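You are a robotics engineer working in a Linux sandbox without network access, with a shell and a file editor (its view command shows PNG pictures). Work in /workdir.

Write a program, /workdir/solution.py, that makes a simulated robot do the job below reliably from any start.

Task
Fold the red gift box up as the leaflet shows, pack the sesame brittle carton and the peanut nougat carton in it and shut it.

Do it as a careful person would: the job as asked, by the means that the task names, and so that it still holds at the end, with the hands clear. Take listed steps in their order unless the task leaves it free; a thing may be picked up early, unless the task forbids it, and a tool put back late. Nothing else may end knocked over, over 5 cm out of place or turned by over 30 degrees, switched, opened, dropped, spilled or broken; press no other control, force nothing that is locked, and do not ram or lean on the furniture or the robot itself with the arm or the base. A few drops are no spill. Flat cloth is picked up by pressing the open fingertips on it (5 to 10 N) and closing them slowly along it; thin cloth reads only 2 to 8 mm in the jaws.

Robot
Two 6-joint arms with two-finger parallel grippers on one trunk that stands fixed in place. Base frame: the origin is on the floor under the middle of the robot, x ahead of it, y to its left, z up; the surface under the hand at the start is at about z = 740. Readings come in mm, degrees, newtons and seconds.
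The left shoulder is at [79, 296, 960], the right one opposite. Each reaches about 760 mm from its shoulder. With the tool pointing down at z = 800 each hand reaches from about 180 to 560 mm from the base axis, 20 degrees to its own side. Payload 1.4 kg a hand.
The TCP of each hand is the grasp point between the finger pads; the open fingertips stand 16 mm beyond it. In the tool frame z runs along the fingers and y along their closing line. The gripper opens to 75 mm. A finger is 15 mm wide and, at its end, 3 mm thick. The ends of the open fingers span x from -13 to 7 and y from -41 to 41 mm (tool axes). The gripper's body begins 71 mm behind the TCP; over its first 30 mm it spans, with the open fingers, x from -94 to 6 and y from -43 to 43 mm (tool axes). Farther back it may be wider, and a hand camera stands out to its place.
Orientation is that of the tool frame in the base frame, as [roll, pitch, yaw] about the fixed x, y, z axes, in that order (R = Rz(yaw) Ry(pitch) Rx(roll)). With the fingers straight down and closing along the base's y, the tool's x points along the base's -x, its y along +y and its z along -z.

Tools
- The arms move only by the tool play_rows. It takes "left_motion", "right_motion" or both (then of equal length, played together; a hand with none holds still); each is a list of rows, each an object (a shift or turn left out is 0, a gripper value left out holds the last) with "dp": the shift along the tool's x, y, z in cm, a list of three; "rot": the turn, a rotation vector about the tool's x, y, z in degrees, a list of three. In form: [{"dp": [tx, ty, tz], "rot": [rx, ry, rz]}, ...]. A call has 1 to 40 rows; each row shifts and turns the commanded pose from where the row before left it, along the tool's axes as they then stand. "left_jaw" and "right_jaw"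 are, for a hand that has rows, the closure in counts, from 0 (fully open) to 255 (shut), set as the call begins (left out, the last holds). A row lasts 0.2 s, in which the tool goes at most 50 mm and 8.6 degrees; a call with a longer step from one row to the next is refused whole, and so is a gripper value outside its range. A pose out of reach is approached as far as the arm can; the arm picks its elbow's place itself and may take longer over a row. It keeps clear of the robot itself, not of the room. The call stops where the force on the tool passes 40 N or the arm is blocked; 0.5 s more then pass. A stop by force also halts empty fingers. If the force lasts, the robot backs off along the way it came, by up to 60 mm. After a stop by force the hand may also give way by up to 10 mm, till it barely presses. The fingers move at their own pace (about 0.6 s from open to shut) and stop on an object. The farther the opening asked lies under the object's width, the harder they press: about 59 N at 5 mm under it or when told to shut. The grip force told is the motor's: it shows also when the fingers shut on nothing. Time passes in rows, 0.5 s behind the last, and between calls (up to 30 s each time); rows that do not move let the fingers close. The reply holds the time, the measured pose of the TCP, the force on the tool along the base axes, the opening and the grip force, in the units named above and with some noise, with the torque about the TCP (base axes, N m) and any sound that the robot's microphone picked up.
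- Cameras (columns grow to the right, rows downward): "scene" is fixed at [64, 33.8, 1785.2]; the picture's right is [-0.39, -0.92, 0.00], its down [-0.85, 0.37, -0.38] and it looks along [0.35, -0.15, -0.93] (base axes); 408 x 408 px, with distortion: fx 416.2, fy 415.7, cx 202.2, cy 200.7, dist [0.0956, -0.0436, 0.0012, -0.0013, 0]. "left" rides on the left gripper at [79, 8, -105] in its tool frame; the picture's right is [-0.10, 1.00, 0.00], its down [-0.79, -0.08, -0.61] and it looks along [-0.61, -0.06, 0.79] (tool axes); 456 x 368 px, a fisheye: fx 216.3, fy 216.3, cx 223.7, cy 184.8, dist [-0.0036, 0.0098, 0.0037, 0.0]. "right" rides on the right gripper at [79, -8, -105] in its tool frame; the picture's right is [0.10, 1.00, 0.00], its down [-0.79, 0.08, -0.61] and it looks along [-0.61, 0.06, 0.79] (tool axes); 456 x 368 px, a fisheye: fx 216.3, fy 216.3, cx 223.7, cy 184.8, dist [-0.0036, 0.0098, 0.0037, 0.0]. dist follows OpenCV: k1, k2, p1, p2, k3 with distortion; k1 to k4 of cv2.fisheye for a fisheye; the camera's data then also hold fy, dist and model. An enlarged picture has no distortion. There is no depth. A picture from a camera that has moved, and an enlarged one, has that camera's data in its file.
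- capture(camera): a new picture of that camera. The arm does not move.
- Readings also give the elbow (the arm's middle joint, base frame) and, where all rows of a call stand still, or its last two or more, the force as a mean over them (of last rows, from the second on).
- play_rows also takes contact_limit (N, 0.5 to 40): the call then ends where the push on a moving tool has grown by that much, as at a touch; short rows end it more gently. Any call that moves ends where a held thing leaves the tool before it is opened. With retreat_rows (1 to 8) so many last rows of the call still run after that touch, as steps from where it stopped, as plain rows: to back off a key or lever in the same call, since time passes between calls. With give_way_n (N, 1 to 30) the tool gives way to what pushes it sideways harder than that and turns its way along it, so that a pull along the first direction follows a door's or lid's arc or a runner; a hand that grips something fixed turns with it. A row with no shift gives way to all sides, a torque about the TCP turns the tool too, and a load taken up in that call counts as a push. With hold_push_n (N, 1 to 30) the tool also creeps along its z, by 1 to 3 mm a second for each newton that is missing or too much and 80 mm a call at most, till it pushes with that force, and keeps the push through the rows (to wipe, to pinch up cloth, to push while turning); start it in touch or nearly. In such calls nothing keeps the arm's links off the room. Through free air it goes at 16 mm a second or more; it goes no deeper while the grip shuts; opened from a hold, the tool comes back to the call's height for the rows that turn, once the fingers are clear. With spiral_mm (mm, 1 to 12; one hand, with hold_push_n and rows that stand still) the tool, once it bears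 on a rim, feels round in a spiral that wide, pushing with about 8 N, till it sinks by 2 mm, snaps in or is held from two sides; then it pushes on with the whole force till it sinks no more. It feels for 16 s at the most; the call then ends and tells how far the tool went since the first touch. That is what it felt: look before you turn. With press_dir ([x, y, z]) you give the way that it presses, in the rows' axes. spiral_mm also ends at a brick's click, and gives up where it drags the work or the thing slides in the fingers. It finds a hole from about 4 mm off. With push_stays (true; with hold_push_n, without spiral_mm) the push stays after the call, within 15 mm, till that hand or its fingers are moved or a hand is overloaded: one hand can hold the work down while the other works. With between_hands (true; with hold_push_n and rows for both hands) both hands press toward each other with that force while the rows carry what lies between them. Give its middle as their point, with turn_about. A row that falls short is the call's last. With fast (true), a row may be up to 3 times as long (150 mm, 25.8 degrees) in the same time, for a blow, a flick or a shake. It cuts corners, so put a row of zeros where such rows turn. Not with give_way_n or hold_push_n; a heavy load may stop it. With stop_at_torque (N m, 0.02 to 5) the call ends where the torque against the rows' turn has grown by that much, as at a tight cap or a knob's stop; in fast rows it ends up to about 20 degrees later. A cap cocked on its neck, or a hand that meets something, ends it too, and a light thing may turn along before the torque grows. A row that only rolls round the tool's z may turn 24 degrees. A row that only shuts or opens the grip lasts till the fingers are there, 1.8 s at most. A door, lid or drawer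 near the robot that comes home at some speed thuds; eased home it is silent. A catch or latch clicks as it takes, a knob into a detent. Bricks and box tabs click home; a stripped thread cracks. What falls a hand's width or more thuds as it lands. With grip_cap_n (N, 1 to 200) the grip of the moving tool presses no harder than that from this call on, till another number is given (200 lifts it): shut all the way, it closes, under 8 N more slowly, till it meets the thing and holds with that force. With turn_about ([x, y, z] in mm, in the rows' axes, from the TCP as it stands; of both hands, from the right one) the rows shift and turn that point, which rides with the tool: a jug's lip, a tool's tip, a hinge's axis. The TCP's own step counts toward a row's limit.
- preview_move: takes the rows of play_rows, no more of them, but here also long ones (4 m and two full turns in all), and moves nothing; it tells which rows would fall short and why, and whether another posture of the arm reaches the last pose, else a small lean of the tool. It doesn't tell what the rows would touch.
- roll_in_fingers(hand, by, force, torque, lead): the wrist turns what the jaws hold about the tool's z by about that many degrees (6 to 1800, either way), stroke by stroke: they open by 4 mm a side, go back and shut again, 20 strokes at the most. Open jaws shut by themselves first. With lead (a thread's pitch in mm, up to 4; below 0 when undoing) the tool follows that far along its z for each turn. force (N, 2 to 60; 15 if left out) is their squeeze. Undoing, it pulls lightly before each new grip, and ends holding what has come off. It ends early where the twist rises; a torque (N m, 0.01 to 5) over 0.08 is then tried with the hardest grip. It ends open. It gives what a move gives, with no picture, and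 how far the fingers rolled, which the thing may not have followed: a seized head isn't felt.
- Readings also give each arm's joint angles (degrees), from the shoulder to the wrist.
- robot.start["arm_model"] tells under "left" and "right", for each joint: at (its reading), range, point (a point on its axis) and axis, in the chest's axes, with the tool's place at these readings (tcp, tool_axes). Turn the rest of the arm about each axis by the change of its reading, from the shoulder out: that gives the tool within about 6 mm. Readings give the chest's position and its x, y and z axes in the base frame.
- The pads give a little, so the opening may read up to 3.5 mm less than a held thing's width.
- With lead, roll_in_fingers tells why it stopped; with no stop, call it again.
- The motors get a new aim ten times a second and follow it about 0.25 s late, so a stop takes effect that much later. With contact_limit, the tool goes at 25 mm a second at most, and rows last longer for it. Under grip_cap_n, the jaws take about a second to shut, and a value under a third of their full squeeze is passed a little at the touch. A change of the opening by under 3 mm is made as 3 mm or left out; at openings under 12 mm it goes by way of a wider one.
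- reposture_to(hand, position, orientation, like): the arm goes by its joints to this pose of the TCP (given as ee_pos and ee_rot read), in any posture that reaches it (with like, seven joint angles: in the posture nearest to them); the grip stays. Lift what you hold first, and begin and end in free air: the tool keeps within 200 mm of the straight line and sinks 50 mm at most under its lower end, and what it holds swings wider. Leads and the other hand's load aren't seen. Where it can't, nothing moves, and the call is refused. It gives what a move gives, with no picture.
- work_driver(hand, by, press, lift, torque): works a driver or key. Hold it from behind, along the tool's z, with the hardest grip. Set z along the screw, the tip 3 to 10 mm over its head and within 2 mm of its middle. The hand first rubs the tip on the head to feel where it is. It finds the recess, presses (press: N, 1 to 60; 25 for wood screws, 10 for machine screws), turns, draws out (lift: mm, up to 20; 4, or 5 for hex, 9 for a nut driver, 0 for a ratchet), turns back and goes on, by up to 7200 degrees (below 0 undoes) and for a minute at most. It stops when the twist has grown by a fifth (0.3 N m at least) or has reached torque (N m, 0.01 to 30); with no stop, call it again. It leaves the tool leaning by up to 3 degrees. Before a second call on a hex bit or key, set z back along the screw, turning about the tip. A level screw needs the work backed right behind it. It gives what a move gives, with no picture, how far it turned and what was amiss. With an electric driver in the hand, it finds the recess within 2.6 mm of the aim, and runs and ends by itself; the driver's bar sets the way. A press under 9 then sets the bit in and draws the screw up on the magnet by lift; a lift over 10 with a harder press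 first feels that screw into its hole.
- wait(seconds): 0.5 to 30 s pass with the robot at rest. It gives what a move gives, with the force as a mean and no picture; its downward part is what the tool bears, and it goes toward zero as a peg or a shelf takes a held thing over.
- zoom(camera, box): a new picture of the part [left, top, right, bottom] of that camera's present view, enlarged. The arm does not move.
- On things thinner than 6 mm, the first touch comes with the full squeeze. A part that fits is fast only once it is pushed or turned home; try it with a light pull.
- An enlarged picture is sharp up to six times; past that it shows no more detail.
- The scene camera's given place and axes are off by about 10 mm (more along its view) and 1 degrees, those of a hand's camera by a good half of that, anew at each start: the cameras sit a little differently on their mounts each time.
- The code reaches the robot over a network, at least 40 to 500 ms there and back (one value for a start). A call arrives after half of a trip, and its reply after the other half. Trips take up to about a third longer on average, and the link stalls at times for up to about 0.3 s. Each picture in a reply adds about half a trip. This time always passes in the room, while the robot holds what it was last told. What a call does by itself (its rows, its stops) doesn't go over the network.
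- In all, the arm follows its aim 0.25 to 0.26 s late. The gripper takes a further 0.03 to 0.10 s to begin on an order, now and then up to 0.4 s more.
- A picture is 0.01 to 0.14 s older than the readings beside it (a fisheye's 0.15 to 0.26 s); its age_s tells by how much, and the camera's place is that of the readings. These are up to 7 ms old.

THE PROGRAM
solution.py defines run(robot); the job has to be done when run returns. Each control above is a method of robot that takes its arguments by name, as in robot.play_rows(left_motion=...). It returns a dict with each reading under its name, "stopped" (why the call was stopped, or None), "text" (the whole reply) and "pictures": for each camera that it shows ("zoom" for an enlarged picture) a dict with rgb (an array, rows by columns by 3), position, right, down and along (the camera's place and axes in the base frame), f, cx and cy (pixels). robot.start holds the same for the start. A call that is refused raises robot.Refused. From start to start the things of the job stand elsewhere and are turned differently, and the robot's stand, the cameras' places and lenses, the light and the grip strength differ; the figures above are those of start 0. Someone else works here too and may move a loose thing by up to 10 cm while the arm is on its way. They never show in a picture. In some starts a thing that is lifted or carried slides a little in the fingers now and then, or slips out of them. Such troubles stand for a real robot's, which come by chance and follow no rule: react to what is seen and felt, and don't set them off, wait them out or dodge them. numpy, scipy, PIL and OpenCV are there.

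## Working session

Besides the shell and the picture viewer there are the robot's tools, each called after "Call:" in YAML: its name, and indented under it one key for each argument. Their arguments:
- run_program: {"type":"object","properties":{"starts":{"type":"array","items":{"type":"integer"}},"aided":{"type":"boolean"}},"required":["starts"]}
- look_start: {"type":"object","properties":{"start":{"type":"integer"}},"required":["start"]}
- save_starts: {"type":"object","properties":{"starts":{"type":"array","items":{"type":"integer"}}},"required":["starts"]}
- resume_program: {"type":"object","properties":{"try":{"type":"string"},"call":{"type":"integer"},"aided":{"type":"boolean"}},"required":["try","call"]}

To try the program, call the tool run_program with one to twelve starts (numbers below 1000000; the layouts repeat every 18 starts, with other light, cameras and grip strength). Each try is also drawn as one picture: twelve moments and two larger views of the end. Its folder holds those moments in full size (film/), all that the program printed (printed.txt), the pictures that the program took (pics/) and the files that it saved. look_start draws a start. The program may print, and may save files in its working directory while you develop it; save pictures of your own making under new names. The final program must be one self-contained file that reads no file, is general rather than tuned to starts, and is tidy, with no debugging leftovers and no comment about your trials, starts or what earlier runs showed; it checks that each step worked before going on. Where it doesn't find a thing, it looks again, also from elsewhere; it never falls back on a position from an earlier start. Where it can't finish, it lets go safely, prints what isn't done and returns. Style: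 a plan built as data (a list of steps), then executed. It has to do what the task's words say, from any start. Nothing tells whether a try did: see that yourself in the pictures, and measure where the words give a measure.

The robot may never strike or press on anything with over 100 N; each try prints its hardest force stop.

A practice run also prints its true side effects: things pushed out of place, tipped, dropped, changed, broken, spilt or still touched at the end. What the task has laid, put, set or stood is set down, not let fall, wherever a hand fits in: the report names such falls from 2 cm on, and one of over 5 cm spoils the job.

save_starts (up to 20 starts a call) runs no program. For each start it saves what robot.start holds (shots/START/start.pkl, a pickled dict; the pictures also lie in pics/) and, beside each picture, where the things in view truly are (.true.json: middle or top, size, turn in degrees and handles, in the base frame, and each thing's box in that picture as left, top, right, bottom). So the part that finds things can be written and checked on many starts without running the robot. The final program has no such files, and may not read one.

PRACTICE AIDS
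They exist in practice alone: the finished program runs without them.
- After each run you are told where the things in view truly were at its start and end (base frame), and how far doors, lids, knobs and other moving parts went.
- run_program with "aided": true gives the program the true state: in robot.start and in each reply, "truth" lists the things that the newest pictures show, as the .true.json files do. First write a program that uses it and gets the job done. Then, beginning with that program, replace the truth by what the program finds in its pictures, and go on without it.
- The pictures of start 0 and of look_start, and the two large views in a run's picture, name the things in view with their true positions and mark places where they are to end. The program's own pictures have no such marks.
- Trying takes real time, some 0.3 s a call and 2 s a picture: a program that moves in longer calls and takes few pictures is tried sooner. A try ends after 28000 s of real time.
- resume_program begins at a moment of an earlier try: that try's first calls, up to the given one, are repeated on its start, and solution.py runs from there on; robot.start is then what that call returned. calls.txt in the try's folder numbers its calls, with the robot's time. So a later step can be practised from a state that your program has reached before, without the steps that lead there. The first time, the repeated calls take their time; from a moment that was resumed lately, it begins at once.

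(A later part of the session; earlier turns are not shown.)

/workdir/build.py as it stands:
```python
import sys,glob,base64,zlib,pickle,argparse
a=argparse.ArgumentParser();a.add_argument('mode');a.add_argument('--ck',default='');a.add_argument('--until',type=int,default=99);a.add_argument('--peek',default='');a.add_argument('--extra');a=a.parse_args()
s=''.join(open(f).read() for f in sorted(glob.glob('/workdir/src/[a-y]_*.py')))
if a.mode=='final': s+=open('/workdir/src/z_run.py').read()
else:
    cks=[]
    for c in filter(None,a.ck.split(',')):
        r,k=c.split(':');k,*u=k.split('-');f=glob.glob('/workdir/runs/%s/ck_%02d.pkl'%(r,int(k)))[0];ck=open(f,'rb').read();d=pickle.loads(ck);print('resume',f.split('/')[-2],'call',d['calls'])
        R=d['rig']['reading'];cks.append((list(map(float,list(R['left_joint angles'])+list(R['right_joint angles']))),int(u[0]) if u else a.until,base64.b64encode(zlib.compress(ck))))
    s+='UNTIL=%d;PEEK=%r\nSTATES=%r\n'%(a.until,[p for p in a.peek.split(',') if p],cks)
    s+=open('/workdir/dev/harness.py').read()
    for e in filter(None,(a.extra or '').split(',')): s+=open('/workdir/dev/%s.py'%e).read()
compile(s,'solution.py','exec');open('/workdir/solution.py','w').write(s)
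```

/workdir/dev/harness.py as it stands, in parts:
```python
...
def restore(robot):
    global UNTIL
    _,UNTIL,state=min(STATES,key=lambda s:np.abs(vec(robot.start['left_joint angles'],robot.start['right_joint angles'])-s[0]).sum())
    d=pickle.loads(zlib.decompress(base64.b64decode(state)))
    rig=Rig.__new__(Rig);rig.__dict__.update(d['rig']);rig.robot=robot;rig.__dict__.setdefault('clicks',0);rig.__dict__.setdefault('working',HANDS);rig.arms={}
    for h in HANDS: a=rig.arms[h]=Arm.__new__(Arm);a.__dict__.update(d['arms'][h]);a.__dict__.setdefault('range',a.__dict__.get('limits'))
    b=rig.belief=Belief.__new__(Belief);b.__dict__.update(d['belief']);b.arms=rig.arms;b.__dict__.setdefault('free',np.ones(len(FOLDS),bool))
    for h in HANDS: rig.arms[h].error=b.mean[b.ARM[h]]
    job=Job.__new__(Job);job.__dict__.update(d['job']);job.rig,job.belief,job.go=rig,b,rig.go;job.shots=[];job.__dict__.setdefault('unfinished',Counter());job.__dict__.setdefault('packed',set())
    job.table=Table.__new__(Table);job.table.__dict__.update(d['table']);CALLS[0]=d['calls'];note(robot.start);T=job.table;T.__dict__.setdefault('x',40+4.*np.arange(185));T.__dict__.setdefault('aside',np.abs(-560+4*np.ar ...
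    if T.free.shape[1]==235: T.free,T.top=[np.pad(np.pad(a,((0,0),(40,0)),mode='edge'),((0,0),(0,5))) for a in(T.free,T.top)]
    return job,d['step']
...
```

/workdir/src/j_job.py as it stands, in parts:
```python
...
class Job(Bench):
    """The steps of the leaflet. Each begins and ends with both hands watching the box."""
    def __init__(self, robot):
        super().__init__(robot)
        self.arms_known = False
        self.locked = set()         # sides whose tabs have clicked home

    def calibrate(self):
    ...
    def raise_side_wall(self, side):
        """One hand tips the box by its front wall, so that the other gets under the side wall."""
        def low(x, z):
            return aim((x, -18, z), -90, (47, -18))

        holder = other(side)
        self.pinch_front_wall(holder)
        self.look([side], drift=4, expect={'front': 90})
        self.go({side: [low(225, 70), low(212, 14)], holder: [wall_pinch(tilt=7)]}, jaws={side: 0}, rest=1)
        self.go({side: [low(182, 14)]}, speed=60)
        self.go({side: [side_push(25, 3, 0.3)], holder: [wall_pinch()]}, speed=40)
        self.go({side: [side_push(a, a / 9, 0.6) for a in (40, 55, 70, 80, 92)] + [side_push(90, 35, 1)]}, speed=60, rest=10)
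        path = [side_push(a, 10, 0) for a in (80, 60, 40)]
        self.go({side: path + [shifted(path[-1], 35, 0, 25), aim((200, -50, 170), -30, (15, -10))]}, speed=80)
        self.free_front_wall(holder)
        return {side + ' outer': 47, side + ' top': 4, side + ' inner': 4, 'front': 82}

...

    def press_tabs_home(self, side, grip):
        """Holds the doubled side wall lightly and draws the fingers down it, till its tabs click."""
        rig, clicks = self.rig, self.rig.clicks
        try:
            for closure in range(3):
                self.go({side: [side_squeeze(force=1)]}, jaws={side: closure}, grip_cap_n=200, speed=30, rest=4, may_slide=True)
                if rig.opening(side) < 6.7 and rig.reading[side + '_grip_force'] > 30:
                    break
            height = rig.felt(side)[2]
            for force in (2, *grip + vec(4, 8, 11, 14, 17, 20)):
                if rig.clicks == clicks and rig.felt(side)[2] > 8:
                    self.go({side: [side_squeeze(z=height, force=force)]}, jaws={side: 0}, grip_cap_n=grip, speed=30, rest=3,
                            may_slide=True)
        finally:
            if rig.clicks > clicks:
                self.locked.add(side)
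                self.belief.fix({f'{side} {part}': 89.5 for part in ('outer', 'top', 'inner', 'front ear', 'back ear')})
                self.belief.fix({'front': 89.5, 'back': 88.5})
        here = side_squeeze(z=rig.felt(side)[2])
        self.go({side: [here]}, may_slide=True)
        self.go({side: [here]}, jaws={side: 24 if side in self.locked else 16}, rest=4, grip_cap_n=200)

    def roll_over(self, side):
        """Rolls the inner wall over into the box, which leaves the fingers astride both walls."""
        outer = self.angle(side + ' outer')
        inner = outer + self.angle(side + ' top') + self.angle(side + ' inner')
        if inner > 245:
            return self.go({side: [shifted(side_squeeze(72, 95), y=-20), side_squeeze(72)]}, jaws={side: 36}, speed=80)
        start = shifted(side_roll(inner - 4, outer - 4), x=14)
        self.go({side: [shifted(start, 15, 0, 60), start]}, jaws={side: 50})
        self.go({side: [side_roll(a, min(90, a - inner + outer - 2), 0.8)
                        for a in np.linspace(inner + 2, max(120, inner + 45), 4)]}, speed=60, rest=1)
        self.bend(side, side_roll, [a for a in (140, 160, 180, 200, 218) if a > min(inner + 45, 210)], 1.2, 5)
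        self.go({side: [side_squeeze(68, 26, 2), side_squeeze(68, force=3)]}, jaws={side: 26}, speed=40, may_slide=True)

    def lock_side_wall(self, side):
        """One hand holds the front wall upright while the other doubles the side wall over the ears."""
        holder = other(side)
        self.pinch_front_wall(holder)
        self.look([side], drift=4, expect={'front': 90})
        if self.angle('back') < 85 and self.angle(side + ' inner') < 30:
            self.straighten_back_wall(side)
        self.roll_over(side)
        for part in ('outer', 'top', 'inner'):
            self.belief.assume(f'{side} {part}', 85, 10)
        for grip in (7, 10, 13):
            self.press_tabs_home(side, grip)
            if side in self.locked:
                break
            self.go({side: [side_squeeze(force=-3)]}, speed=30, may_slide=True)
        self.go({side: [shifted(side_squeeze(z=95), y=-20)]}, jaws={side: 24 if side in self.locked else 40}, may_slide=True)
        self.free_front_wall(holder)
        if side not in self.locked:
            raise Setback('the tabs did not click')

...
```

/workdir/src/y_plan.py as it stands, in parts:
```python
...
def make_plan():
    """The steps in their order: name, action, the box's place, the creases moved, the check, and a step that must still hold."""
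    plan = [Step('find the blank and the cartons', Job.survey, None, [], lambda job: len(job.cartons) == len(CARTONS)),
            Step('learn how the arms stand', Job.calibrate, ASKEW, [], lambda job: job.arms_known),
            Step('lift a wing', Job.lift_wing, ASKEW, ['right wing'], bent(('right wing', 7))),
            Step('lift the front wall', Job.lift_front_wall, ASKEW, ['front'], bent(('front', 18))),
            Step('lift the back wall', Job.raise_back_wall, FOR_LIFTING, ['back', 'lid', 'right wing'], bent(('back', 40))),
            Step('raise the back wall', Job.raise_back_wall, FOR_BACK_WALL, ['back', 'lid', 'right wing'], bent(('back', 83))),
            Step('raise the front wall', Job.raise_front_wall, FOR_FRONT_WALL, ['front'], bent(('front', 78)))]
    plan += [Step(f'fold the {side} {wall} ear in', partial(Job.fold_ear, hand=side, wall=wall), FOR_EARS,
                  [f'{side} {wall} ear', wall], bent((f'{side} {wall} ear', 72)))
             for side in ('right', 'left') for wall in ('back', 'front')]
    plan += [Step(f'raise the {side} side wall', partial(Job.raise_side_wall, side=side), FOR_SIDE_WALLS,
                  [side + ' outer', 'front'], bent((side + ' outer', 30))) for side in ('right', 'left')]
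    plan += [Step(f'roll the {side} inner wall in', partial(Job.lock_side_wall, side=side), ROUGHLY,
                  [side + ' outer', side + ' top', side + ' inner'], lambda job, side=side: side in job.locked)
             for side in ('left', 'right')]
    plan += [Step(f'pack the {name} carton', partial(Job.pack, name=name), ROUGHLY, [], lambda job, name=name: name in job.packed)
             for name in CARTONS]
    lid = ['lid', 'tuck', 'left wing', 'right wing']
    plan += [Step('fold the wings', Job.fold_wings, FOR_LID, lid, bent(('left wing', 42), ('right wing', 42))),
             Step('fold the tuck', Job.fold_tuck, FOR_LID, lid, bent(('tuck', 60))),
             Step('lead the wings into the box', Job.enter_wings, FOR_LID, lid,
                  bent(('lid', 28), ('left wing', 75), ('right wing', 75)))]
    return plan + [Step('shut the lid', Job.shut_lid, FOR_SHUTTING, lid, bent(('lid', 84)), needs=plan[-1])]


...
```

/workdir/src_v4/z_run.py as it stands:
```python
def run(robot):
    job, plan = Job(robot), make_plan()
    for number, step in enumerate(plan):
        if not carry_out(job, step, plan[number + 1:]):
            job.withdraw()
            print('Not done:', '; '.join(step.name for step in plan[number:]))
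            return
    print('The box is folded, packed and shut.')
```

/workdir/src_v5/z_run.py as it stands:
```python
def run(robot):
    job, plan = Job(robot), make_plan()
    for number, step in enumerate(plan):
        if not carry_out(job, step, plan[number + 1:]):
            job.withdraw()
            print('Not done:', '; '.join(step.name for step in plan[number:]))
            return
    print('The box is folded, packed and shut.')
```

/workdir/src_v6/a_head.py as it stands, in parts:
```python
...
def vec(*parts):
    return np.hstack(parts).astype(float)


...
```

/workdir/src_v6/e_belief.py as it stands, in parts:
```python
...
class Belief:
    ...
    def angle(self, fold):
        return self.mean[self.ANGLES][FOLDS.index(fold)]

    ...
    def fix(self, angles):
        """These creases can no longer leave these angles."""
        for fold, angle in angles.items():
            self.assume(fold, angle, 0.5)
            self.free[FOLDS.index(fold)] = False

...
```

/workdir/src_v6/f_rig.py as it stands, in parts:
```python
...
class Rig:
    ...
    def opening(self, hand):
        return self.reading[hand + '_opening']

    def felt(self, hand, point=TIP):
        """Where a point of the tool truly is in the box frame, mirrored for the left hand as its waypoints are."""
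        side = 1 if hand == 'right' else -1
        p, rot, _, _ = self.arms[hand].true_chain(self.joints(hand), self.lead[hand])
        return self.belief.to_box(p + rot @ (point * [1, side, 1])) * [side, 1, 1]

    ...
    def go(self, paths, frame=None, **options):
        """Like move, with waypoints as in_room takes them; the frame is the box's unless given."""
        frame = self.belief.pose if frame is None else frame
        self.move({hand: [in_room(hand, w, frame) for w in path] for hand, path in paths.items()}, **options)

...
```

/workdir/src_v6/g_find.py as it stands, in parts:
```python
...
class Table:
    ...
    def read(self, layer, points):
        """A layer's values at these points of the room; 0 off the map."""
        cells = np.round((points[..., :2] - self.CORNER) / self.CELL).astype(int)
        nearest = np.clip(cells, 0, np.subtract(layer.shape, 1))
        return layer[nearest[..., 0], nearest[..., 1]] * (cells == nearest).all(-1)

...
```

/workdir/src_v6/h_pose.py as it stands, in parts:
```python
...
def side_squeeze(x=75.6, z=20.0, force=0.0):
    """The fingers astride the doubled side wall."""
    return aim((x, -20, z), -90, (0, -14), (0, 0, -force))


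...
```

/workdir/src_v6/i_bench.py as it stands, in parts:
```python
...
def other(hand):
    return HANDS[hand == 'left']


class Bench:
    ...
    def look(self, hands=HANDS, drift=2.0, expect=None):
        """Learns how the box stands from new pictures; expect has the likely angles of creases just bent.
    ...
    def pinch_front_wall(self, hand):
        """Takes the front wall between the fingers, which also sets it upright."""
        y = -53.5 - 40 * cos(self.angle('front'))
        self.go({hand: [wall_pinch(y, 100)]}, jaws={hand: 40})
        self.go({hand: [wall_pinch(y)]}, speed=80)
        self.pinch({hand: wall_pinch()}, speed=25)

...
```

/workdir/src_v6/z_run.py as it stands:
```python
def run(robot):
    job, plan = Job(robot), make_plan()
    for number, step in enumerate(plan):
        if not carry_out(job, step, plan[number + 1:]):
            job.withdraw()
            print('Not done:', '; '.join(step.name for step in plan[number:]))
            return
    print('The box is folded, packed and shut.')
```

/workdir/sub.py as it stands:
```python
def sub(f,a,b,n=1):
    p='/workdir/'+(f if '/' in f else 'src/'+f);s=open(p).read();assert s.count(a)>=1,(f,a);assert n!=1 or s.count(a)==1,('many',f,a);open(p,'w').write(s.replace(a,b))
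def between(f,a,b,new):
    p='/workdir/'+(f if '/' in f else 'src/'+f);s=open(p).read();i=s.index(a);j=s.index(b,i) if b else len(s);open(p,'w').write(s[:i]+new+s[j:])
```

```bash
cd /workdir && cp -r src src_v7 && python3 - <<'E'
from sub import *
sub('j_job.py',"        self.locked = set()         # sides whose tabs have clicked home\n","        self.clicks_before = {}     # side: how many clicks had been heard when its inner wall was first taken up\n")
between('j_job.py','    def press_tabs_home(','    def roll_over(','''    def locked(self, side):
        """Whether this side's tabs have clicked home, which settles the creases round them."""
        heard = self.rig.clicks > self.clicks_before.get(side, np.inf)
        if heard:
            self.belief.fix({f'{side} {part}': 89.5 for part in ('outer', 'top', 'inner', 'front ear', 'back ear')})
            self.belief.fix({'front': 89.5, 'back': 88.5})
        return heard

    def press_tabs_home(self, side, grip):
        """Holds the doubled side wall lightly and draws the fingers down it, till its tabs click."""
        rig = self.rig
        for closure in range(3):
            self.go({side: [side_squeeze(force=1)]}, jaws={side: closure}, grip_cap_n=200, speed=30, rest=4, may_slide=True)
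            if rig.opening(side) < 6.7 and rig.reading[side + '_grip_force'] > 30:
                break
        height = rig.felt(side)[2]
        for force in (2, *grip + vec(4, 8, 11, 14, 17, 20)):
            if not self.locked(side) and rig.felt(side)[2] > 8:
                self.go({side: [side_squeeze(z=height, force=force)]}, jaws={side: 0}, grip_cap_n=grip, speed=30, rest=3,
                        may_slide=True)
        here = side_squeeze(z=rig.felt(side)[2])
        self.go({side: [here]}, may_slide=True)
        self.go({side: [here]}, jaws={side: 24 if self.locked(side) else 16}, rest=4, grip_cap_n=200)

''')
sub('j_job.py','''        holder = other(side)
        self.pinch_front_wall(holder)
        self.look([side], drift=4, expect={'front': 90})
        if self.angle('back') < 85''','''        holder = other(side)
        self.clicks_before.setdefault(side, self.rig.clicks)
        self.pinch_front_wall(holder)
        self.look([side], drift=4, expect={'front': 90})
        if self.angle('back') < 85''')
sub('j_job.py','''            if side in self.locked:
                break''','''            if self.locked(side):
                break''')
sub('j_job.py',"jaws={side: 24 if side in self.locked else 40}","jaws={side: 24 if self.locked(side) else 40}")
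sub('j_job.py',"        if side not in self.locked:\n","        if not self.locked(side):\n")
sub('y_plan.py',"lambda job, side=side: side in job.locked)","partial(Job.locked, side=side))")
E
cat sub.py; sed -n 184,250p src/j_job.py
python3 - <<'E'
import re
p='/workdir/dev/harness.py';s=open(p).read()
s=s.replace("job.__dict__.setdefault('packed',set())","job.__dict__.setdefault('packed',set());old=job.__dict__.pop('locked',());job.__dict__.setdefault('clicks_before',{k:-1 for k in old})")
open(p,'w').write(s)
E
grep -n "locked" dev/*.py | cut -c1-160
```

```text
def sub(f,a,b,n=1):
    p='/workdir/'+(f if '/' in f else 'src/'+f);s=open(p).read();assert s.count(a)>=1,(f,a);assert n!=1 or s.count(a)==1,('many',f,a);open(p,'w').write(s.replace(a,b))
def between(f,a,b,new):
    p='/workdir/'+(f if '/' in f else 'src/'+f);s=open(p).read();i=s.index(a);j=s.index(b,i) if b else len(s);open(p,'w').write(s[:i]+new+s[j:])
        self.watch([hand])
        self.look([hand], expect={'back': 88, hand + ' outer': self.angle(hand + ' outer')})

    def locked(self, side):
        """Whether this side's tabs have clicked home, which settles the creases round them."""
        heard = self.rig.clicks > self.clicks_before.get(side, np.inf)
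        if heard:
            self.belief.fix({f'{side} {part}': 89.5 for part in ('outer', 'top', 'inner', 'front ear', 'back ear')})
            self.belief.fix({'front': 89.5, 'back': 88.5})
        return heard

    def press_tabs_home(self, side, grip):
        """Holds the doubled side wall lightly and draws the fingers down it, till its tabs click."""
        rig = self.rig
        for closure in range(3):
            self.go({side: [side_squeeze(force=1)]}, jaws={side: closure}, grip_cap_n=200, speed=30, rest=4, may_slide=True)
            if rig.opening(side) < 6.7 and rig.reading[side + '_grip_force'] > 30:
                break
        height = rig.felt(side)[2]
        for force in (2, *grip + vec(4, 8, 11, 14, 17, 20)):
            if not self.locked(side) and rig.felt(side)[2] > 8:
                self.go({side: [side_squeeze(z=height, force=force)]}, jaws={side: 0}, grip_cap_n=grip, speed=30, rest=3,
                        may_slide=True)
        here = side_squeeze(z=rig.felt(side)[2])
        self.go({side: [here]}, may_slide=True)
        self.go({side: [here]}, jaws={side: 24 if self.locked(side) else 16}, rest=4, grip_cap_n=200)

    def roll_over(self, side):
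        """Rolls the inner wall over into the box, which leaves the fingers astride both walls."""
        outer = self.angle(side + ' outer')
        inner = outer + self.angle(side + ' top') + self.angle(side + ' inner')
        if inner > 245:
            return self.go({side: [shifted(side_squeeze(72, 95), y=-20), side_squeeze(72)]}, jaws={side: 36}, speed=80)
        start = shifted(side_roll(inner - 4, outer - 4), x=14)
        self.go({side: [shifted(start, 15, 0, 60), start]}, jaws={side: 50})
        self.go({side: [side_roll(a, min(90, a - inner + outer - 2), 0.8)
                        for a in np.linspace(inner + 2, max(120, inner + 45), 4)]}, speed=60, rest=1)
        self.bend(side, side_roll, [a for a in (140, 160, 180, 200, 218) if a > min(inner + 45, 210)], 1.2, 5)
        self.go({side: [side_squeeze(68, 26, 2), side_squeeze(68, force=3)]}, jaws={side: 26}, speed=40, may_slide=True)

    def lock_side_wall(self, side):
        """One hand holds the front wall upright while the other doubles the side wall over the ears."""
        holder = other(side)
        self.clicks_before.setdefault(side, self.rig.clicks)
        self.pinch_front_wall(holder)
        self.look([side], drift=4, expect={'front': 90})
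        if self.angle('back') < 85 and self.angle(side + ' inner') < 30:
            self.straighten_back_wall(side)
        self.roll_over(side)
        for part in ('outer', 'top', 'inner'):
            self.belief.assume(f'{side} {part}', 85, 10)
        for grip in (7, 10, 13):
            self.press_tabs_home(side, grip)
            if self.locked(side):
                break
            self.go({side: [side_squeeze(force=-3)]}, speed=30, may_slide=True)
        self.go({side: [shifted(side_squeeze(z=95), y=-20)]}, jaws={side: 24 if self.locked(side) else 40}, may_slide=True)
        self.free_front_wall(holder)
        if not self.locked(side):
            raise Setback('the tabs did not click')

    def pack(self, name):
        """Lays a carton in the box: the first along the back wall, the second before it."""
        if name in self.packed:
            return
        y, tilt = (-23, 8) if self.packed else (26, -17)
        ways = self.ways_to_pack(self.cartons[name][0])
dev/harness.py:70:    job=Job.__new__(Job);job.__dict__.update(d['job']);job.rig,job.belief,job.go=rig,b,rig.go;job.shots=[];job.__dict__.setdefault('unfinished
```

```bash
cd /workdir && sed -n 260,420p src/j_job.py
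```

```text
        lay = self.carried[1]
        out, behind, _ = self.belief.to_box(lay[:3])
        path = [over(215, behind - 40, CARRY_HEIGHT)] * int(abs(out) < 200 and behind > 80) + [over(215, -10, 45)]
        self.carry(name, size, [vec(waypoint[:3], lay[3:]) for waypoint in path] + [over(205, -25, 92)], rest=1)
        self.check_unmoved(other(hand))
        self.carry(name, size, [over(0, 0, 92), over(0, 0.8 * y, 72, tilt), over(0, y, 45, tilt)], speed=90)
        self.set_down(name, size, over(0, y, CARD + 1 + 9 * cos(tilt) + 20 * abs(sin(tilt)), tilt),
                      [over(0, 0.8 * y, 45, tilt), over(0, 0.4 * y, 70, tilt / 2), over(0, -5, 105)])

    def fold_wings(self):
        """Each hand bends its wing past square, in turn, while the other steadies the lid."""
        def both(right, left, **options):
            self.go({'right': right, 'left': left}, **options)

        def at(wing, lid=-12):
            return wing_pinch(lid, wing, 1)

        taken = {hand: wing_pinch(self.angle('lid'), self.angle(hand + ' wing')) for hand in HANDS}
        self.go({hand: [backed_off(pose, 50), pose] for hand, pose in taken.items()}, jaws=dict.fromkeys(HANDS, 30), speed=80, rest=1)
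        self.pinch(taken)
        both([at(25, -20), at(45)], [at(25, -20), at(45)], speed=70)
        both([at(45)], [at(wing) for wing in (65, 85, 108)], speed=70, rest=25)
        both([at(wing) for wing in (45, 45, 65, 85, 108)], [at(80), at(55)], speed=70, rest=25)
        both([at(80, -3), at(55, -3)], [at(55, -3)], speed=70)
        last = wing_pinch(-3, 55)
        both([last], [last], jaws=dict.fromkeys(HANDS, 30), rest=3)
        both([backed_off(last, 50)], [backed_off(last, 50)])
        return {'left wing': 55, 'right wing': 55, 'lid': -17}

    def fold_tuck(self):
        """The left hand holds the box while the right one leans the lid back and bends the tuck well past square."""
        self.pinch_front_wall('left')
        self.look(['right'], drift=4)
        taken = tuck_pinch(self.angle('lid'), self.angle('tuck'))
        self.go({'right': [shifted(taken, 80, -30, 0), shifted(taken, x=42), taken]}, jaws={'right': 30}, speed=100, rest=1)
        self.pinch({'right': taken})
        self.go({'right': [tuck_pinch(*key) for key in ((-10, 30), (-18, 60, 1), (-30, 90, 2), (-43, 112, 2), (-58, 130, 3))
                           if key[1] > self.angle('tuck')]}, speed=60)
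        self.rig.call('wait', seconds=25)
        last = tuck_pinch(-2, 68)
        self.go({'right': [tuck_pinch(-28, 92), last]}, speed=60)
        self.go({'right': [last]}, jaws={'right': 30}, rest=3)
        self.go({'right': [shifted(last, x=45), shifted(last, 110, -30, 0)]})
        self.free_front_wall('left')
        return {'tuck': 70, 'lid': -17, 'right wing': 50}

    def enter_wings(self):
        """Both hands press the wings in and lower the lid till the wings are between the side walls."""
        def both(path, **options):
            self.go(dict.fromkeys(HANDS, path), **options)

        lid = min(self.angle('lid'), 20)
        both([lid_corner(lid, 75, 8, 25), lid_corner(lid, 42, 8), lid_corner(lid, 30, 4)], jaws=dict.fromkeys(HANDS, 50), speed=80, rest=1)
        path = [lid_corner(lid + 3, 18, 1, force=(-0.3, -0.5, -0.5))]
        path += [lid_corner(angle, out, force=(-0.7, -0.5, -0.5)) for angle, out in ((lid + 8, 8), (0, 0), (15, 0), (30, 0)) if angle > lid + 4]
        both(path + [lid_corner(angle, up=4, force=(-0.6, -0.6, -1)) for angle in (45, 58)], speed=50, rest=1)
        both([lid_corner(58, 12, up=4, force=(0, 0, -0.7))], speed=40, rest=20)
        both([lid_corner(58, 12, 10, 4), lid_corner(58, 20, 25, 4), lid_corner(58, 100, 25, 4)], speed=50)
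        return {'lid': 35, 'left wing': 87, 'right wing': 87, 'tuck': self.angle('tuck')}

    def shut_lid(self):
        """Squeezes the tuck under, leads it in behind the front wall and presses the lid down."""
        def grip(lid, tuck, force=0.0):
            pose = ridge_grip(lid, tuck, min(lid + tuck / 2 - 90, 40), force)
            self.go({'right': [pose]}, jaws={'right': ridge_span(tuck)}, speed=40, rest=1)

        lid, tuck = self.angle('lid'), self.angle('tuck')
        self.make_way('right', self.belief.pose)
        path = [ridge_grip(angle, tuck, -4) for angle in (lid - 14, lid, (lid + 54) / 2, 54)]
        self.go({'right': [shifted(path[0], 90, 0, 10), path[0]]}, jaws={'right': ridge_span(tuck)}, speed=100, grip_cap_n=200)
        self.go({'right': path[1:]}, speed=50, rest=1)
        for angle in (84, 96, 106, 116, 126, 136):
            grip(54, angle, np.interp(angle, [80, 126], [0, 1.5]))
        for lid, tuck in ((62, 136), (69, 136), (69, 120)):
            grip(lid, tuck, 1.5)
        opening = ridge_span(120) + 8
        self.rig.jaws({'right': opening})
        self.go({'right': [lid_press(69, opening, 1)]}, speed=40)
        self.go({'right': [lid_press(80, opening, 2), lid_press(90, opening, 3)]}, speed=30, rest=5)
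        self.go({'right': [shifted(lid_press(90, opening), z=50)]})
        return {'lid': 88, 'tuck': 90}
```

```bash
cd /workdir && python3 build.py dev --ck 085_start2017:13-15
```

```text
resume 085_start2017 call 437
```

Call:
resume_program:
  try: "085_start2017"
  call: 437

```text
start 2017: the program ran to its end; ended at 859 s after 65 calls; force stops 0; side effects: none; picture: runs/086_start2017/film.png
truly, at the start (base frame, mm): red gift box middle [292.0, -57.0, 741.0], turned -81.0 degrees; sesame brittle carton middle [280.0, 253.0, 749.0], turned -171.0 degrees; red gift box inside top [296.0, -56.0, 742.0], turned -81.0 degrees; peanut nougat carton middle [453.0, 182.0, 749.0], turned -118.0 degrees; red gift box back wall middle [373.0, -44.0, 741.0], turned to -0.0 degrees (shut 90.0, open 0.0); red gift box right back ear middle [388.0, -142.0, 741.0], turned to 0.0 degrees (shut 90.0, open 0.0); red gift box right outer wall middle [309.0, -163.0, 741.0], turned to -0.0 degrees (shut 90.0, open 0.0); red gift box front wall middle [211.0, -70.0, 741.0], turned to 0.0 degrees (shut 90.0, open 0.0); red gift box right wall top middle [314.0, -194.0, 741.0], turned to 0.0 degrees (shut 90.0, open 0.0); red gift box lid middle [454.0, -31.0, 741.0], turned to -0.0 degrees (shut 90.0, open 0.0); red gift box left back ear middle [356.0, 54.0, 741.0], turned to 0.0 degrees (shut 90.0, open 0.0); red gift box right front ear middle [228.0, -168.0, 741.0], turned to -0.0 degrees (shut 90.0, open 0.0); red gift box left outer wall middle [275.0, 49.0, 741.0], turned to -0.0 degrees (shut 90.0, open 0.0); red gift box right lid wing middle [470.0, -121.0, 741.0], turned to 0.0 degrees (shut 90.0, open 0.0); red gift box right inner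 wall middle [319.0, -224.0, 741.0], turned to 0.0 degrees (shut 90.0, open 0.0); red gift box left wall top middle [270.0, 80.0, 741.0], turned to 0.0 degrees (shut 90.0, open 0.0)
truly, at the end (base frame, mm): red gift box middle [375.0, -4.0, 741.0], turned -90.0 degrees; sesame brittle carton middle [304.0, 296.0, 749.0], turned 179.0 degrees; red gift box inside top [379.0, -4.0, 742.0], turned -90.0 degrees; peanut nougat carton middle [514.0, 225.0, 749.0], turned 150.0 degrees; red gift box left wall top middle [375.0, 73.0, 799.0], turned to 87.8 degrees (shut 90.0, open 0.0); red gift box right lid wing middle [442.0, -94.0, 851.0], turned to 17.2 degrees (shut 90.0, open 0.0); red gift box right wall top middle [375.0, -80.0, 799.0], turned to 88.2 degrees (shut 90.0, open 0.0); red gift box left lid wing middle [448.0, 88.0, 849.0], turned to 0.0 degrees (shut 90.0, open 0.0); red gift box left outer wall middle [375.0, 75.0, 770.0], turned to 89.6 degrees (shut 90.0, open 0.0); red gift box right outer wall middle [375.0, -82.0, 770.0], turned to 89.6 degrees (shut 90.0, open 0.0); red gift box left inner wall middle [375.0, 70.0, 771.0], turned to 92.2 degrees (shut 90.0, open 0.0); red gift box right inner wall middle [375.0, -78.0, 771.0], turned to 92.2 degrees (shut 90.0, open 0.0); red gift box lid middle [448.0, -4.0, 848.0], turned to -21.4 degrees (shut 90.0, open 0.0); red gift box front wall middle [322.0, -3.0, 770.0], turned to 89.7 degrees (shut 90.0, open 0.0); red gift box tuck flap middle [476.0, -4.0, 921.0], turned to 0.3 degrees (shut 90.0, open 0.0); red gift box back wall middle [429.0, -4.0, 770.0], turned to 90.1 degrees (shut 90.0, open 0.0)
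truly, parts that move: red gift box back wall turns from 90 (shut) to 0 (open) degrees: -0 at the start, -0.2 to 92.1 on the way, 90.1 at the end; red gift box right back ear turns from 90 (shut) to 0 (open) degrees: 0 at the start, -43.7 to 165.5 on the way, 89.5 at the end; red gift box right outer wall turns from 90 (shut) to 0 (open) degrees: -0 at the start, -1.2 to 90.5 on the way, 89.6 at the end; red gift box front wall turns from 90 (shut) to 0 (open) degrees: 0 at the start, 0 to 144.8 on the way, 89.7 at the end; red gift box right wall top turns from 90 (shut) to 0 (open) degrees: 0 at the start, -0.3 to 103.1 on the way, 88.2 at the end; red gift box lid turns from 90 (shut) to 0 (open) degrees: -0 at the start, -39.8 to 16 on the way, -21.4 at the end; red gift box left back ear turns from 90 (shut) to 0 (open) degrees: 0 at the start, -43.7 to 158.6 on the way, 89.5 at the end; red gift box right front ear turns from 90 (shut) to 0 (open) degrees: -0 at the start, -7.7 to 161.2 on the way, 89.5 at the end
OK step 14 t=859 real=128
```

```bash
cd /workdir && grep -n "click" runs/086_start2017/log.txt | cut -c1-170; python3 build.py dev
```

```text
26: 463  801   mv press_tabs_home:1816<lock_side_wall:1847  l[-76 -20  18] d[  2  -8 -11] F[ 3  1 11] o6.3 g9  ['heard: click, click']
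50: 490  843   mv press_tabs_home:1816<lock_side_wall:1847  r[ 76 -20  17] d[ 0 -1 -3] F[-1 -1 10] o6.3 g9  ['heard: click, click']
```

Call:
run_program:
  starts: [3000,3001,3002,3003,3004,3005,3006,3007,3008,3009,3010,3011]

```text
start 3000: the program ran to its end; ended at 1075 s after 565 calls; force stops 1, the hardest at 40 N; side effects: none; picture: runs/087_start3000/film.png
truly, at the start (base frame, mm): red gift box middle [405.0, -19.0, 741.0], turned -76.0 degrees; sesame brittle carton middle [329.0, 228.0, 749.0], turned -170.0 degrees; red gift box inside top [409.0, -18.0, 742.0], turned -76.0 degrees; peanut nougat carton middle [376.0, 350.0, 749.0], turned -132.0 degrees; price ticket middle [386.0, -440.0, 768.0], turned -90.0 degrees; ticket rest middle [385.0, -440.0, 749.0], turned -90.0 degrees; catch cup middle [335.0, -548.0, 757.0], turned -82.0 degrees; wheel housing middle [465.0, -540.0, 783.0], turned -96.0 degrees; red gift box left inner wall middle [364.0, 146.0, 741.0], turned to 0.0 degrees (shut 90.0, open 0.0); red gift box left wall top middle [372.0, 116.0, 741.0], turned to 0.0 degrees (shut 90.0, open 0.0); red gift box left outer wall middle [379.0, 85.0, 741.0], turned to -0.0 degrees (shut 90.0, open 0.0); green lead middle [372.0, 440.0, 742.0]; red gift box left front ear middle [303.0, 58.0, 741.0], turned to -0.0 degrees (shut 90.0, open 0.0); red gift box right inner wall middle [446.0, -184.0, 741.0], turned to 0.0 degrees (shut 90.0, open 0.0); red gift box left back ear middle [460.0, 97.0, 741.0], turned to 0.0 degrees (shut 90.0, open 0.0); red gift box right front ear middle [351.0, -135.0, 741.0], turned to -0.0 degrees (shut 90.0, open 0.0)
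truly, at the end (base frame, mm): red gift box middle [352.0, -2.0, 741.0], turned -91.0 degrees; red gift box right wall top middle [351.0, -78.0, 799.0], turned to 87.5 degrees (shut 90.0, open 0.0); red gift box left wall top middle [352.0, 74.0, 799.0], turned to 87.8 degrees (shut 90.0, open 0.0); red gift box right outer wall middle [351.0, -80.0, 770.0], turned to 89.5 degrees (shut 90.0, open 0.0); red gift box left outer wall middle [353.0, 77.0, 770.0], turned to 89.5 degrees (shut 90.0, open 0.0); red gift box left lid wing middle [352.0, 68.0, 775.0], turned to 89.0 degrees (shut 90.0, open 0.0); red gift box right inner wall middle [351.0, -75.0, 771.0], turned to 91.8 degrees (shut 90.0, open 0.0); red gift box left inner wall middle [352.0, 71.0, 771.0], turned to 91.5 degrees (shut 90.0, open 0.0); red gift box left back ear middle [382.0, 74.0, 768.0], turned to 89.5 degrees (shut 90.0, open 0.0); red gift box lid middle [351.0, -2.0, 797.0], turned to 90.9 degrees (shut 90.0, open 0.0); red gift box front wall middle [298.0, -1.0, 770.0], turned to 89.1 degrees (shut 90.0, open 0.0); red gift box back wall middle [405.0, -2.0, 770.0], turned to 91.3 degrees (shut 90.0, open 0.0); price ticket middle [386.0, -440.0, 768.0], turned -90.0 degrees; green lead middle [372.0, 440.0, 742.0]; ticket rest middle [385.0, -440.0, 749.0], turned -90.0 degrees; green round plug middle [492.0, 418.0, 746.0], turned -90.0 degrees
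truly, parts that move: red gift box left inner wall turns from 90 (shut) to 0 (open) degrees: 0 at the start, -0.2 to 110.6 on the way, 91.5 at the end; red gift box left wall top turns from 90 (shut) to 0 (open) degrees: 0 at the start, -0.5 to 100.6 on the way, 87.8 at the end; red gift box left outer wall turns from 90 (shut) to 0 (open) degrees: -0 at the start, -4.5 to 90.5 on the way, 89.5 at the end; red gift box left front ear turns from 90 (shut) to 0 (open) degrees: -0 at the start, -7.6 to 161.3 on the way, 89.5 at the end; red gift box right inner wall turns from 90 (shut) to 0 (open) degrees: 0 at the start, 0 to 100.6 on the way, 91.8 at the end; red gift box left back ear turns from 90 (shut) to 0 (open) degrees: 0 at the start, -59.2 to 161.4 on the way, 89.5 at the end; red gift box right front ear turns from 90 (shut) to 0 (open) degrees: -0 at the start, -7.6 to 161.7 on the way, 89.5 at the end; red gift box right wall top turns from 90 (shut) to 0 (open) degrees: 0 at the start, -0.3 to 103.4 on the way, 87.5 at the end
OK step 20 t=1074 real=1906 lift a wing: Setback('a move fell short (stopped in row 1 (right hand): the force on the tool passed its limit | again 2

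start 3001: the program ran to its end; ended at 1146 s after 627 calls; force stops 0; side effects: none; picture: runs/087_start3001/film.png
truly, at the start (base frame, mm): red gift box middle [319.0, -81.0, 741.0], turned -74.0 degrees; sesame brittle carton middle [369.0, 101.0, 750.0], turned 148.0 degrees; red gift box inside top [323.0, -80.0, 742.0], turned -74.0 degrees; peanut nougat carton middle [555.0, 172.0, 749.0], turned 89.0 degrees; red gift box right outer wall middle [349.0, -185.0, 741.0], turned to -0.0 degrees (shut 90.0, open 0.0); purple lead middle [322.0, 450.0, 742.0]; red gift box front wall middle [240.0, -104.0, 741.0], turned to -0.0 degrees (shut 90.0, open 0.0); red gift box right front ear middle [269.0, -199.0, 741.0], turned to -0.0 degrees (shut 90.0, open 0.0); red gift box right wall top middle [357.0, -215.0, 741.0], turned to -0.0 degrees (shut 90.0, open 0.0); red gift box back wall middle [398.0, -59.0, 741.0], turned to 0.0 degrees (shut 90.0, open 0.0); red gift box right back ear middle [424.0, -155.0, 741.0], turned to 0.0 degrees (shut 90.0, open 0.0); purple flat plug middle [441.0, 472.0, 745.0], turned -90.0 degrees; red gift box right inner wall middle [366.0, -244.0, 741.0], turned to -0.0 degrees (shut 90.0, open 0.0); purple round plug middle [442.0, 428.0, 746.0], turned -90.0 degrees; red gift box left outer wall middle [289.0, 22.0, 741.0], turned to -0.0 degrees (shut 90.0, open 0.0); red gift box left front ear middle [214.0, -8.0, 741.0], turned to -0.0 degrees (shut 90.0, open 0.0)
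truly, at the end (base frame, mm): red gift box middle [359.0, -5.0, 741.0], turned -88.0 degrees; red gift box right wall top middle [361.0, -82.0, 799.0], turned to 87.7 degrees (shut 90.0, open 0.0); red gift box left wall top middle [356.0, 71.0, 799.0], turned to 87.8 degrees (shut 90.0, open 0.0); red gift box right outer wall middle [361.0, -84.0, 770.0], turned to 89.5 degrees (shut 90.0, open 0.0); red gift box left outer wall middle [356.0, 73.0, 770.0], turned to 89.5 degrees (shut 90.0, open 0.0); red gift box right inner wall middle [361.0, -79.0, 771.0], turned to 91.6 degrees (shut 90.0, open 0.0); red gift box left inner wall middle [356.0, 68.0, 771.0], turned to 91.5 degrees (shut 90.0, open 0.0); red gift box right back ear middle [390.0, -81.0, 768.0], turned to 89.5 degrees (shut 90.0, open 0.0); red gift box lid middle [358.0, -5.0, 797.0], turned to 90.9 degrees (shut 90.0, open 0.0); red gift box front wall middle [305.0, -7.0, 770.0], turned to 89.1 degrees (shut 90.0, open 0.0); red gift box back wall middle [411.0, -4.0, 770.0], turned to 91.3 degrees (shut 90.0, open 0.0); green lead middle [322.0, 340.0, 742.0]; green flat plug middle [441.0, 362.0, 745.0], turned -90.0 degrees; purple lead middle [322.0, 450.0, 742.0]; ticket rest middle [335.0, -540.0, 749.0], turned -90.0 degrees
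truly, parts that move: red gift box right outer wall turns from 90 (shut) to 0 (open) degrees: -0 at the start, -2 to 90.5 on the way, 89.5 at the end; red gift box front wall turns from 90 (shut) to 0 (open) degrees: -0 at the start, -0 to 145.4 on the way, 89.1 at the end; red gift box right front ear turns from 90 (shut) to 0 (open) degrees: -0 at the start, -8.9 to 161.4 on the way, 89.5 at the end; red gift box right wall top turns from 90 (shut) to 0 (open) degrees: -0 at the start, -0.2 to 103.3 on the way, 87.7 at the end; red gift box back wall turns from 90 (shut) to 0 (open) degrees: 0 at the start, -0.4 to 92.1 on the way, 91.3 at the end; red gift box right back ear turns from 90 (shut) to 0 (open) degrees: 0 at the start, -40.2 to 164.2 on the way, 89.5 at the end; red gift box right inner wall turns from 90 (shut) to 0 (open) degrees: -0 at the start, -0 to 109.9 on the way, 91.6 at the end; red gift box left outer wall turns from 90 (shut) to 0 (open) degrees: -0 at the start, -3.6 to 90.5 on the way, 89.5 at the end
OK step 20 t=1146 real=2026 again 2 | again 2 | again 3

start 3002: the program ran to its end; ended at 1002 s after 546 calls; force stops 0; side effects: none; picture: runs/087_start3002/film.png
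truly, at the start (base frame, mm): red gift box middle [423.0, 9.0, 741.0], turned -83.0 degrees; sesame brittle carton middle [407.0, 273.0, 749.0], turned 161.0 degrees; red gift box inside top [427.0, 10.0, 742.0], turned -83.0 degrees; peanut nougat carton middle [515.0, 232.0, 749.0], turned -90.0 degrees; red gift box right front ear middle [355.0, -99.0, 741.0], turned to -0.0 degrees (shut 90.0, open 0.0); red gift box left inner wall middle [403.0, 177.0, 741.0], turned to 0.0 degrees (shut 90.0, open 0.0); red gift box front wall middle [342.0, -1.0, 741.0], turned to 0.0 degrees (shut 90.0, open 0.0); red gift box left wall top middle [406.0, 147.0, 741.0], turned to 0.0 degrees (shut 90.0, open 0.0); red gift box left front ear middle [331.0, 98.0, 741.0], turned to -0.0 degrees (shut 90.0, open 0.0); red gift box left outer wall middle [410.0, 116.0, 741.0], turned to -0.0 degrees (shut 90.0, open 0.0); red gift box right outer wall middle [436.0, -98.0, 741.0], turned to -0.0 degrees (shut 90.0, open 0.0); red gift box right wall top middle [440.0, -129.0, 741.0], turned to 0.0 degrees (shut 90.0, open 0.0); red gift box left back ear middle [491.0, 117.0, 741.0], turned to 0.0 degrees (shut 90.0, open 0.0); red gift box right inner wall middle [444.0, -159.0, 741.0], turned to 0.0 degrees (shut 90.0, open 0.0); green lead middle [422.0, 440.0, 742.0]; red gift box right back ear middle [516.0, -80.0, 741.0], turned to 0.0 degrees (shut 90.0, open 0.0)
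truly, at the end (base frame, mm): red gift box middle [338.0, -3.0, 741.0], turned -92.0 degrees; red gift box right wall top middle [336.0, -79.0, 799.0], turned to 87.9 degrees (shut 90.0, open 0.0); red gift box left wall top middle [341.0, 73.0, 799.0], turned to 87.7 degrees (shut 90.0, open 0.0); red gift box right lid wing middle [335.0, -73.0, 776.0], turned to 88.9 degrees (shut 90.0, open 0.0); red gift box right outer wall middle [335.0, -81.0, 770.0], turned to 89.5 degrees (shut 90.0, open 0.0); red gift box right inner wall middle [336.0, -76.0, 771.0], turned to 91.4 degrees (shut 90.0, open 0.0); red gift box left outer wall middle [341.0, 76.0, 770.0], turned to 89.5 degrees (shut 90.0, open 0.0); red gift box left inner wall middle [341.0, 70.0, 771.0], turned to 91.6 degrees (shut 90.0, open 0.0); red gift box right back ear middle [365.0, -80.0, 768.0], turned to 89.5 degrees (shut 90.0, open 0.0); red gift box lid middle [338.0, -3.0, 798.0], turned to 90.1 degrees (shut 90.0, open 0.0); red gift box front wall middle [284.0, -1.0, 770.0], turned to 89.1 degrees (shut 90.0, open 0.0); red gift box back wall middle [391.0, -5.0, 770.0], turned to 91.3 degrees (shut 90.0, open 0.0); ticket rest middle [435.0, -440.0, 749.0], turned -90.0 degrees; green lead middle [422.0, 440.0, 742.0]; green round plug middle [542.0, 418.0, 746.0], turned -90.0 degrees; green flat plug middle [541.0, 462.0, 745.0], turned -90.0 degrees
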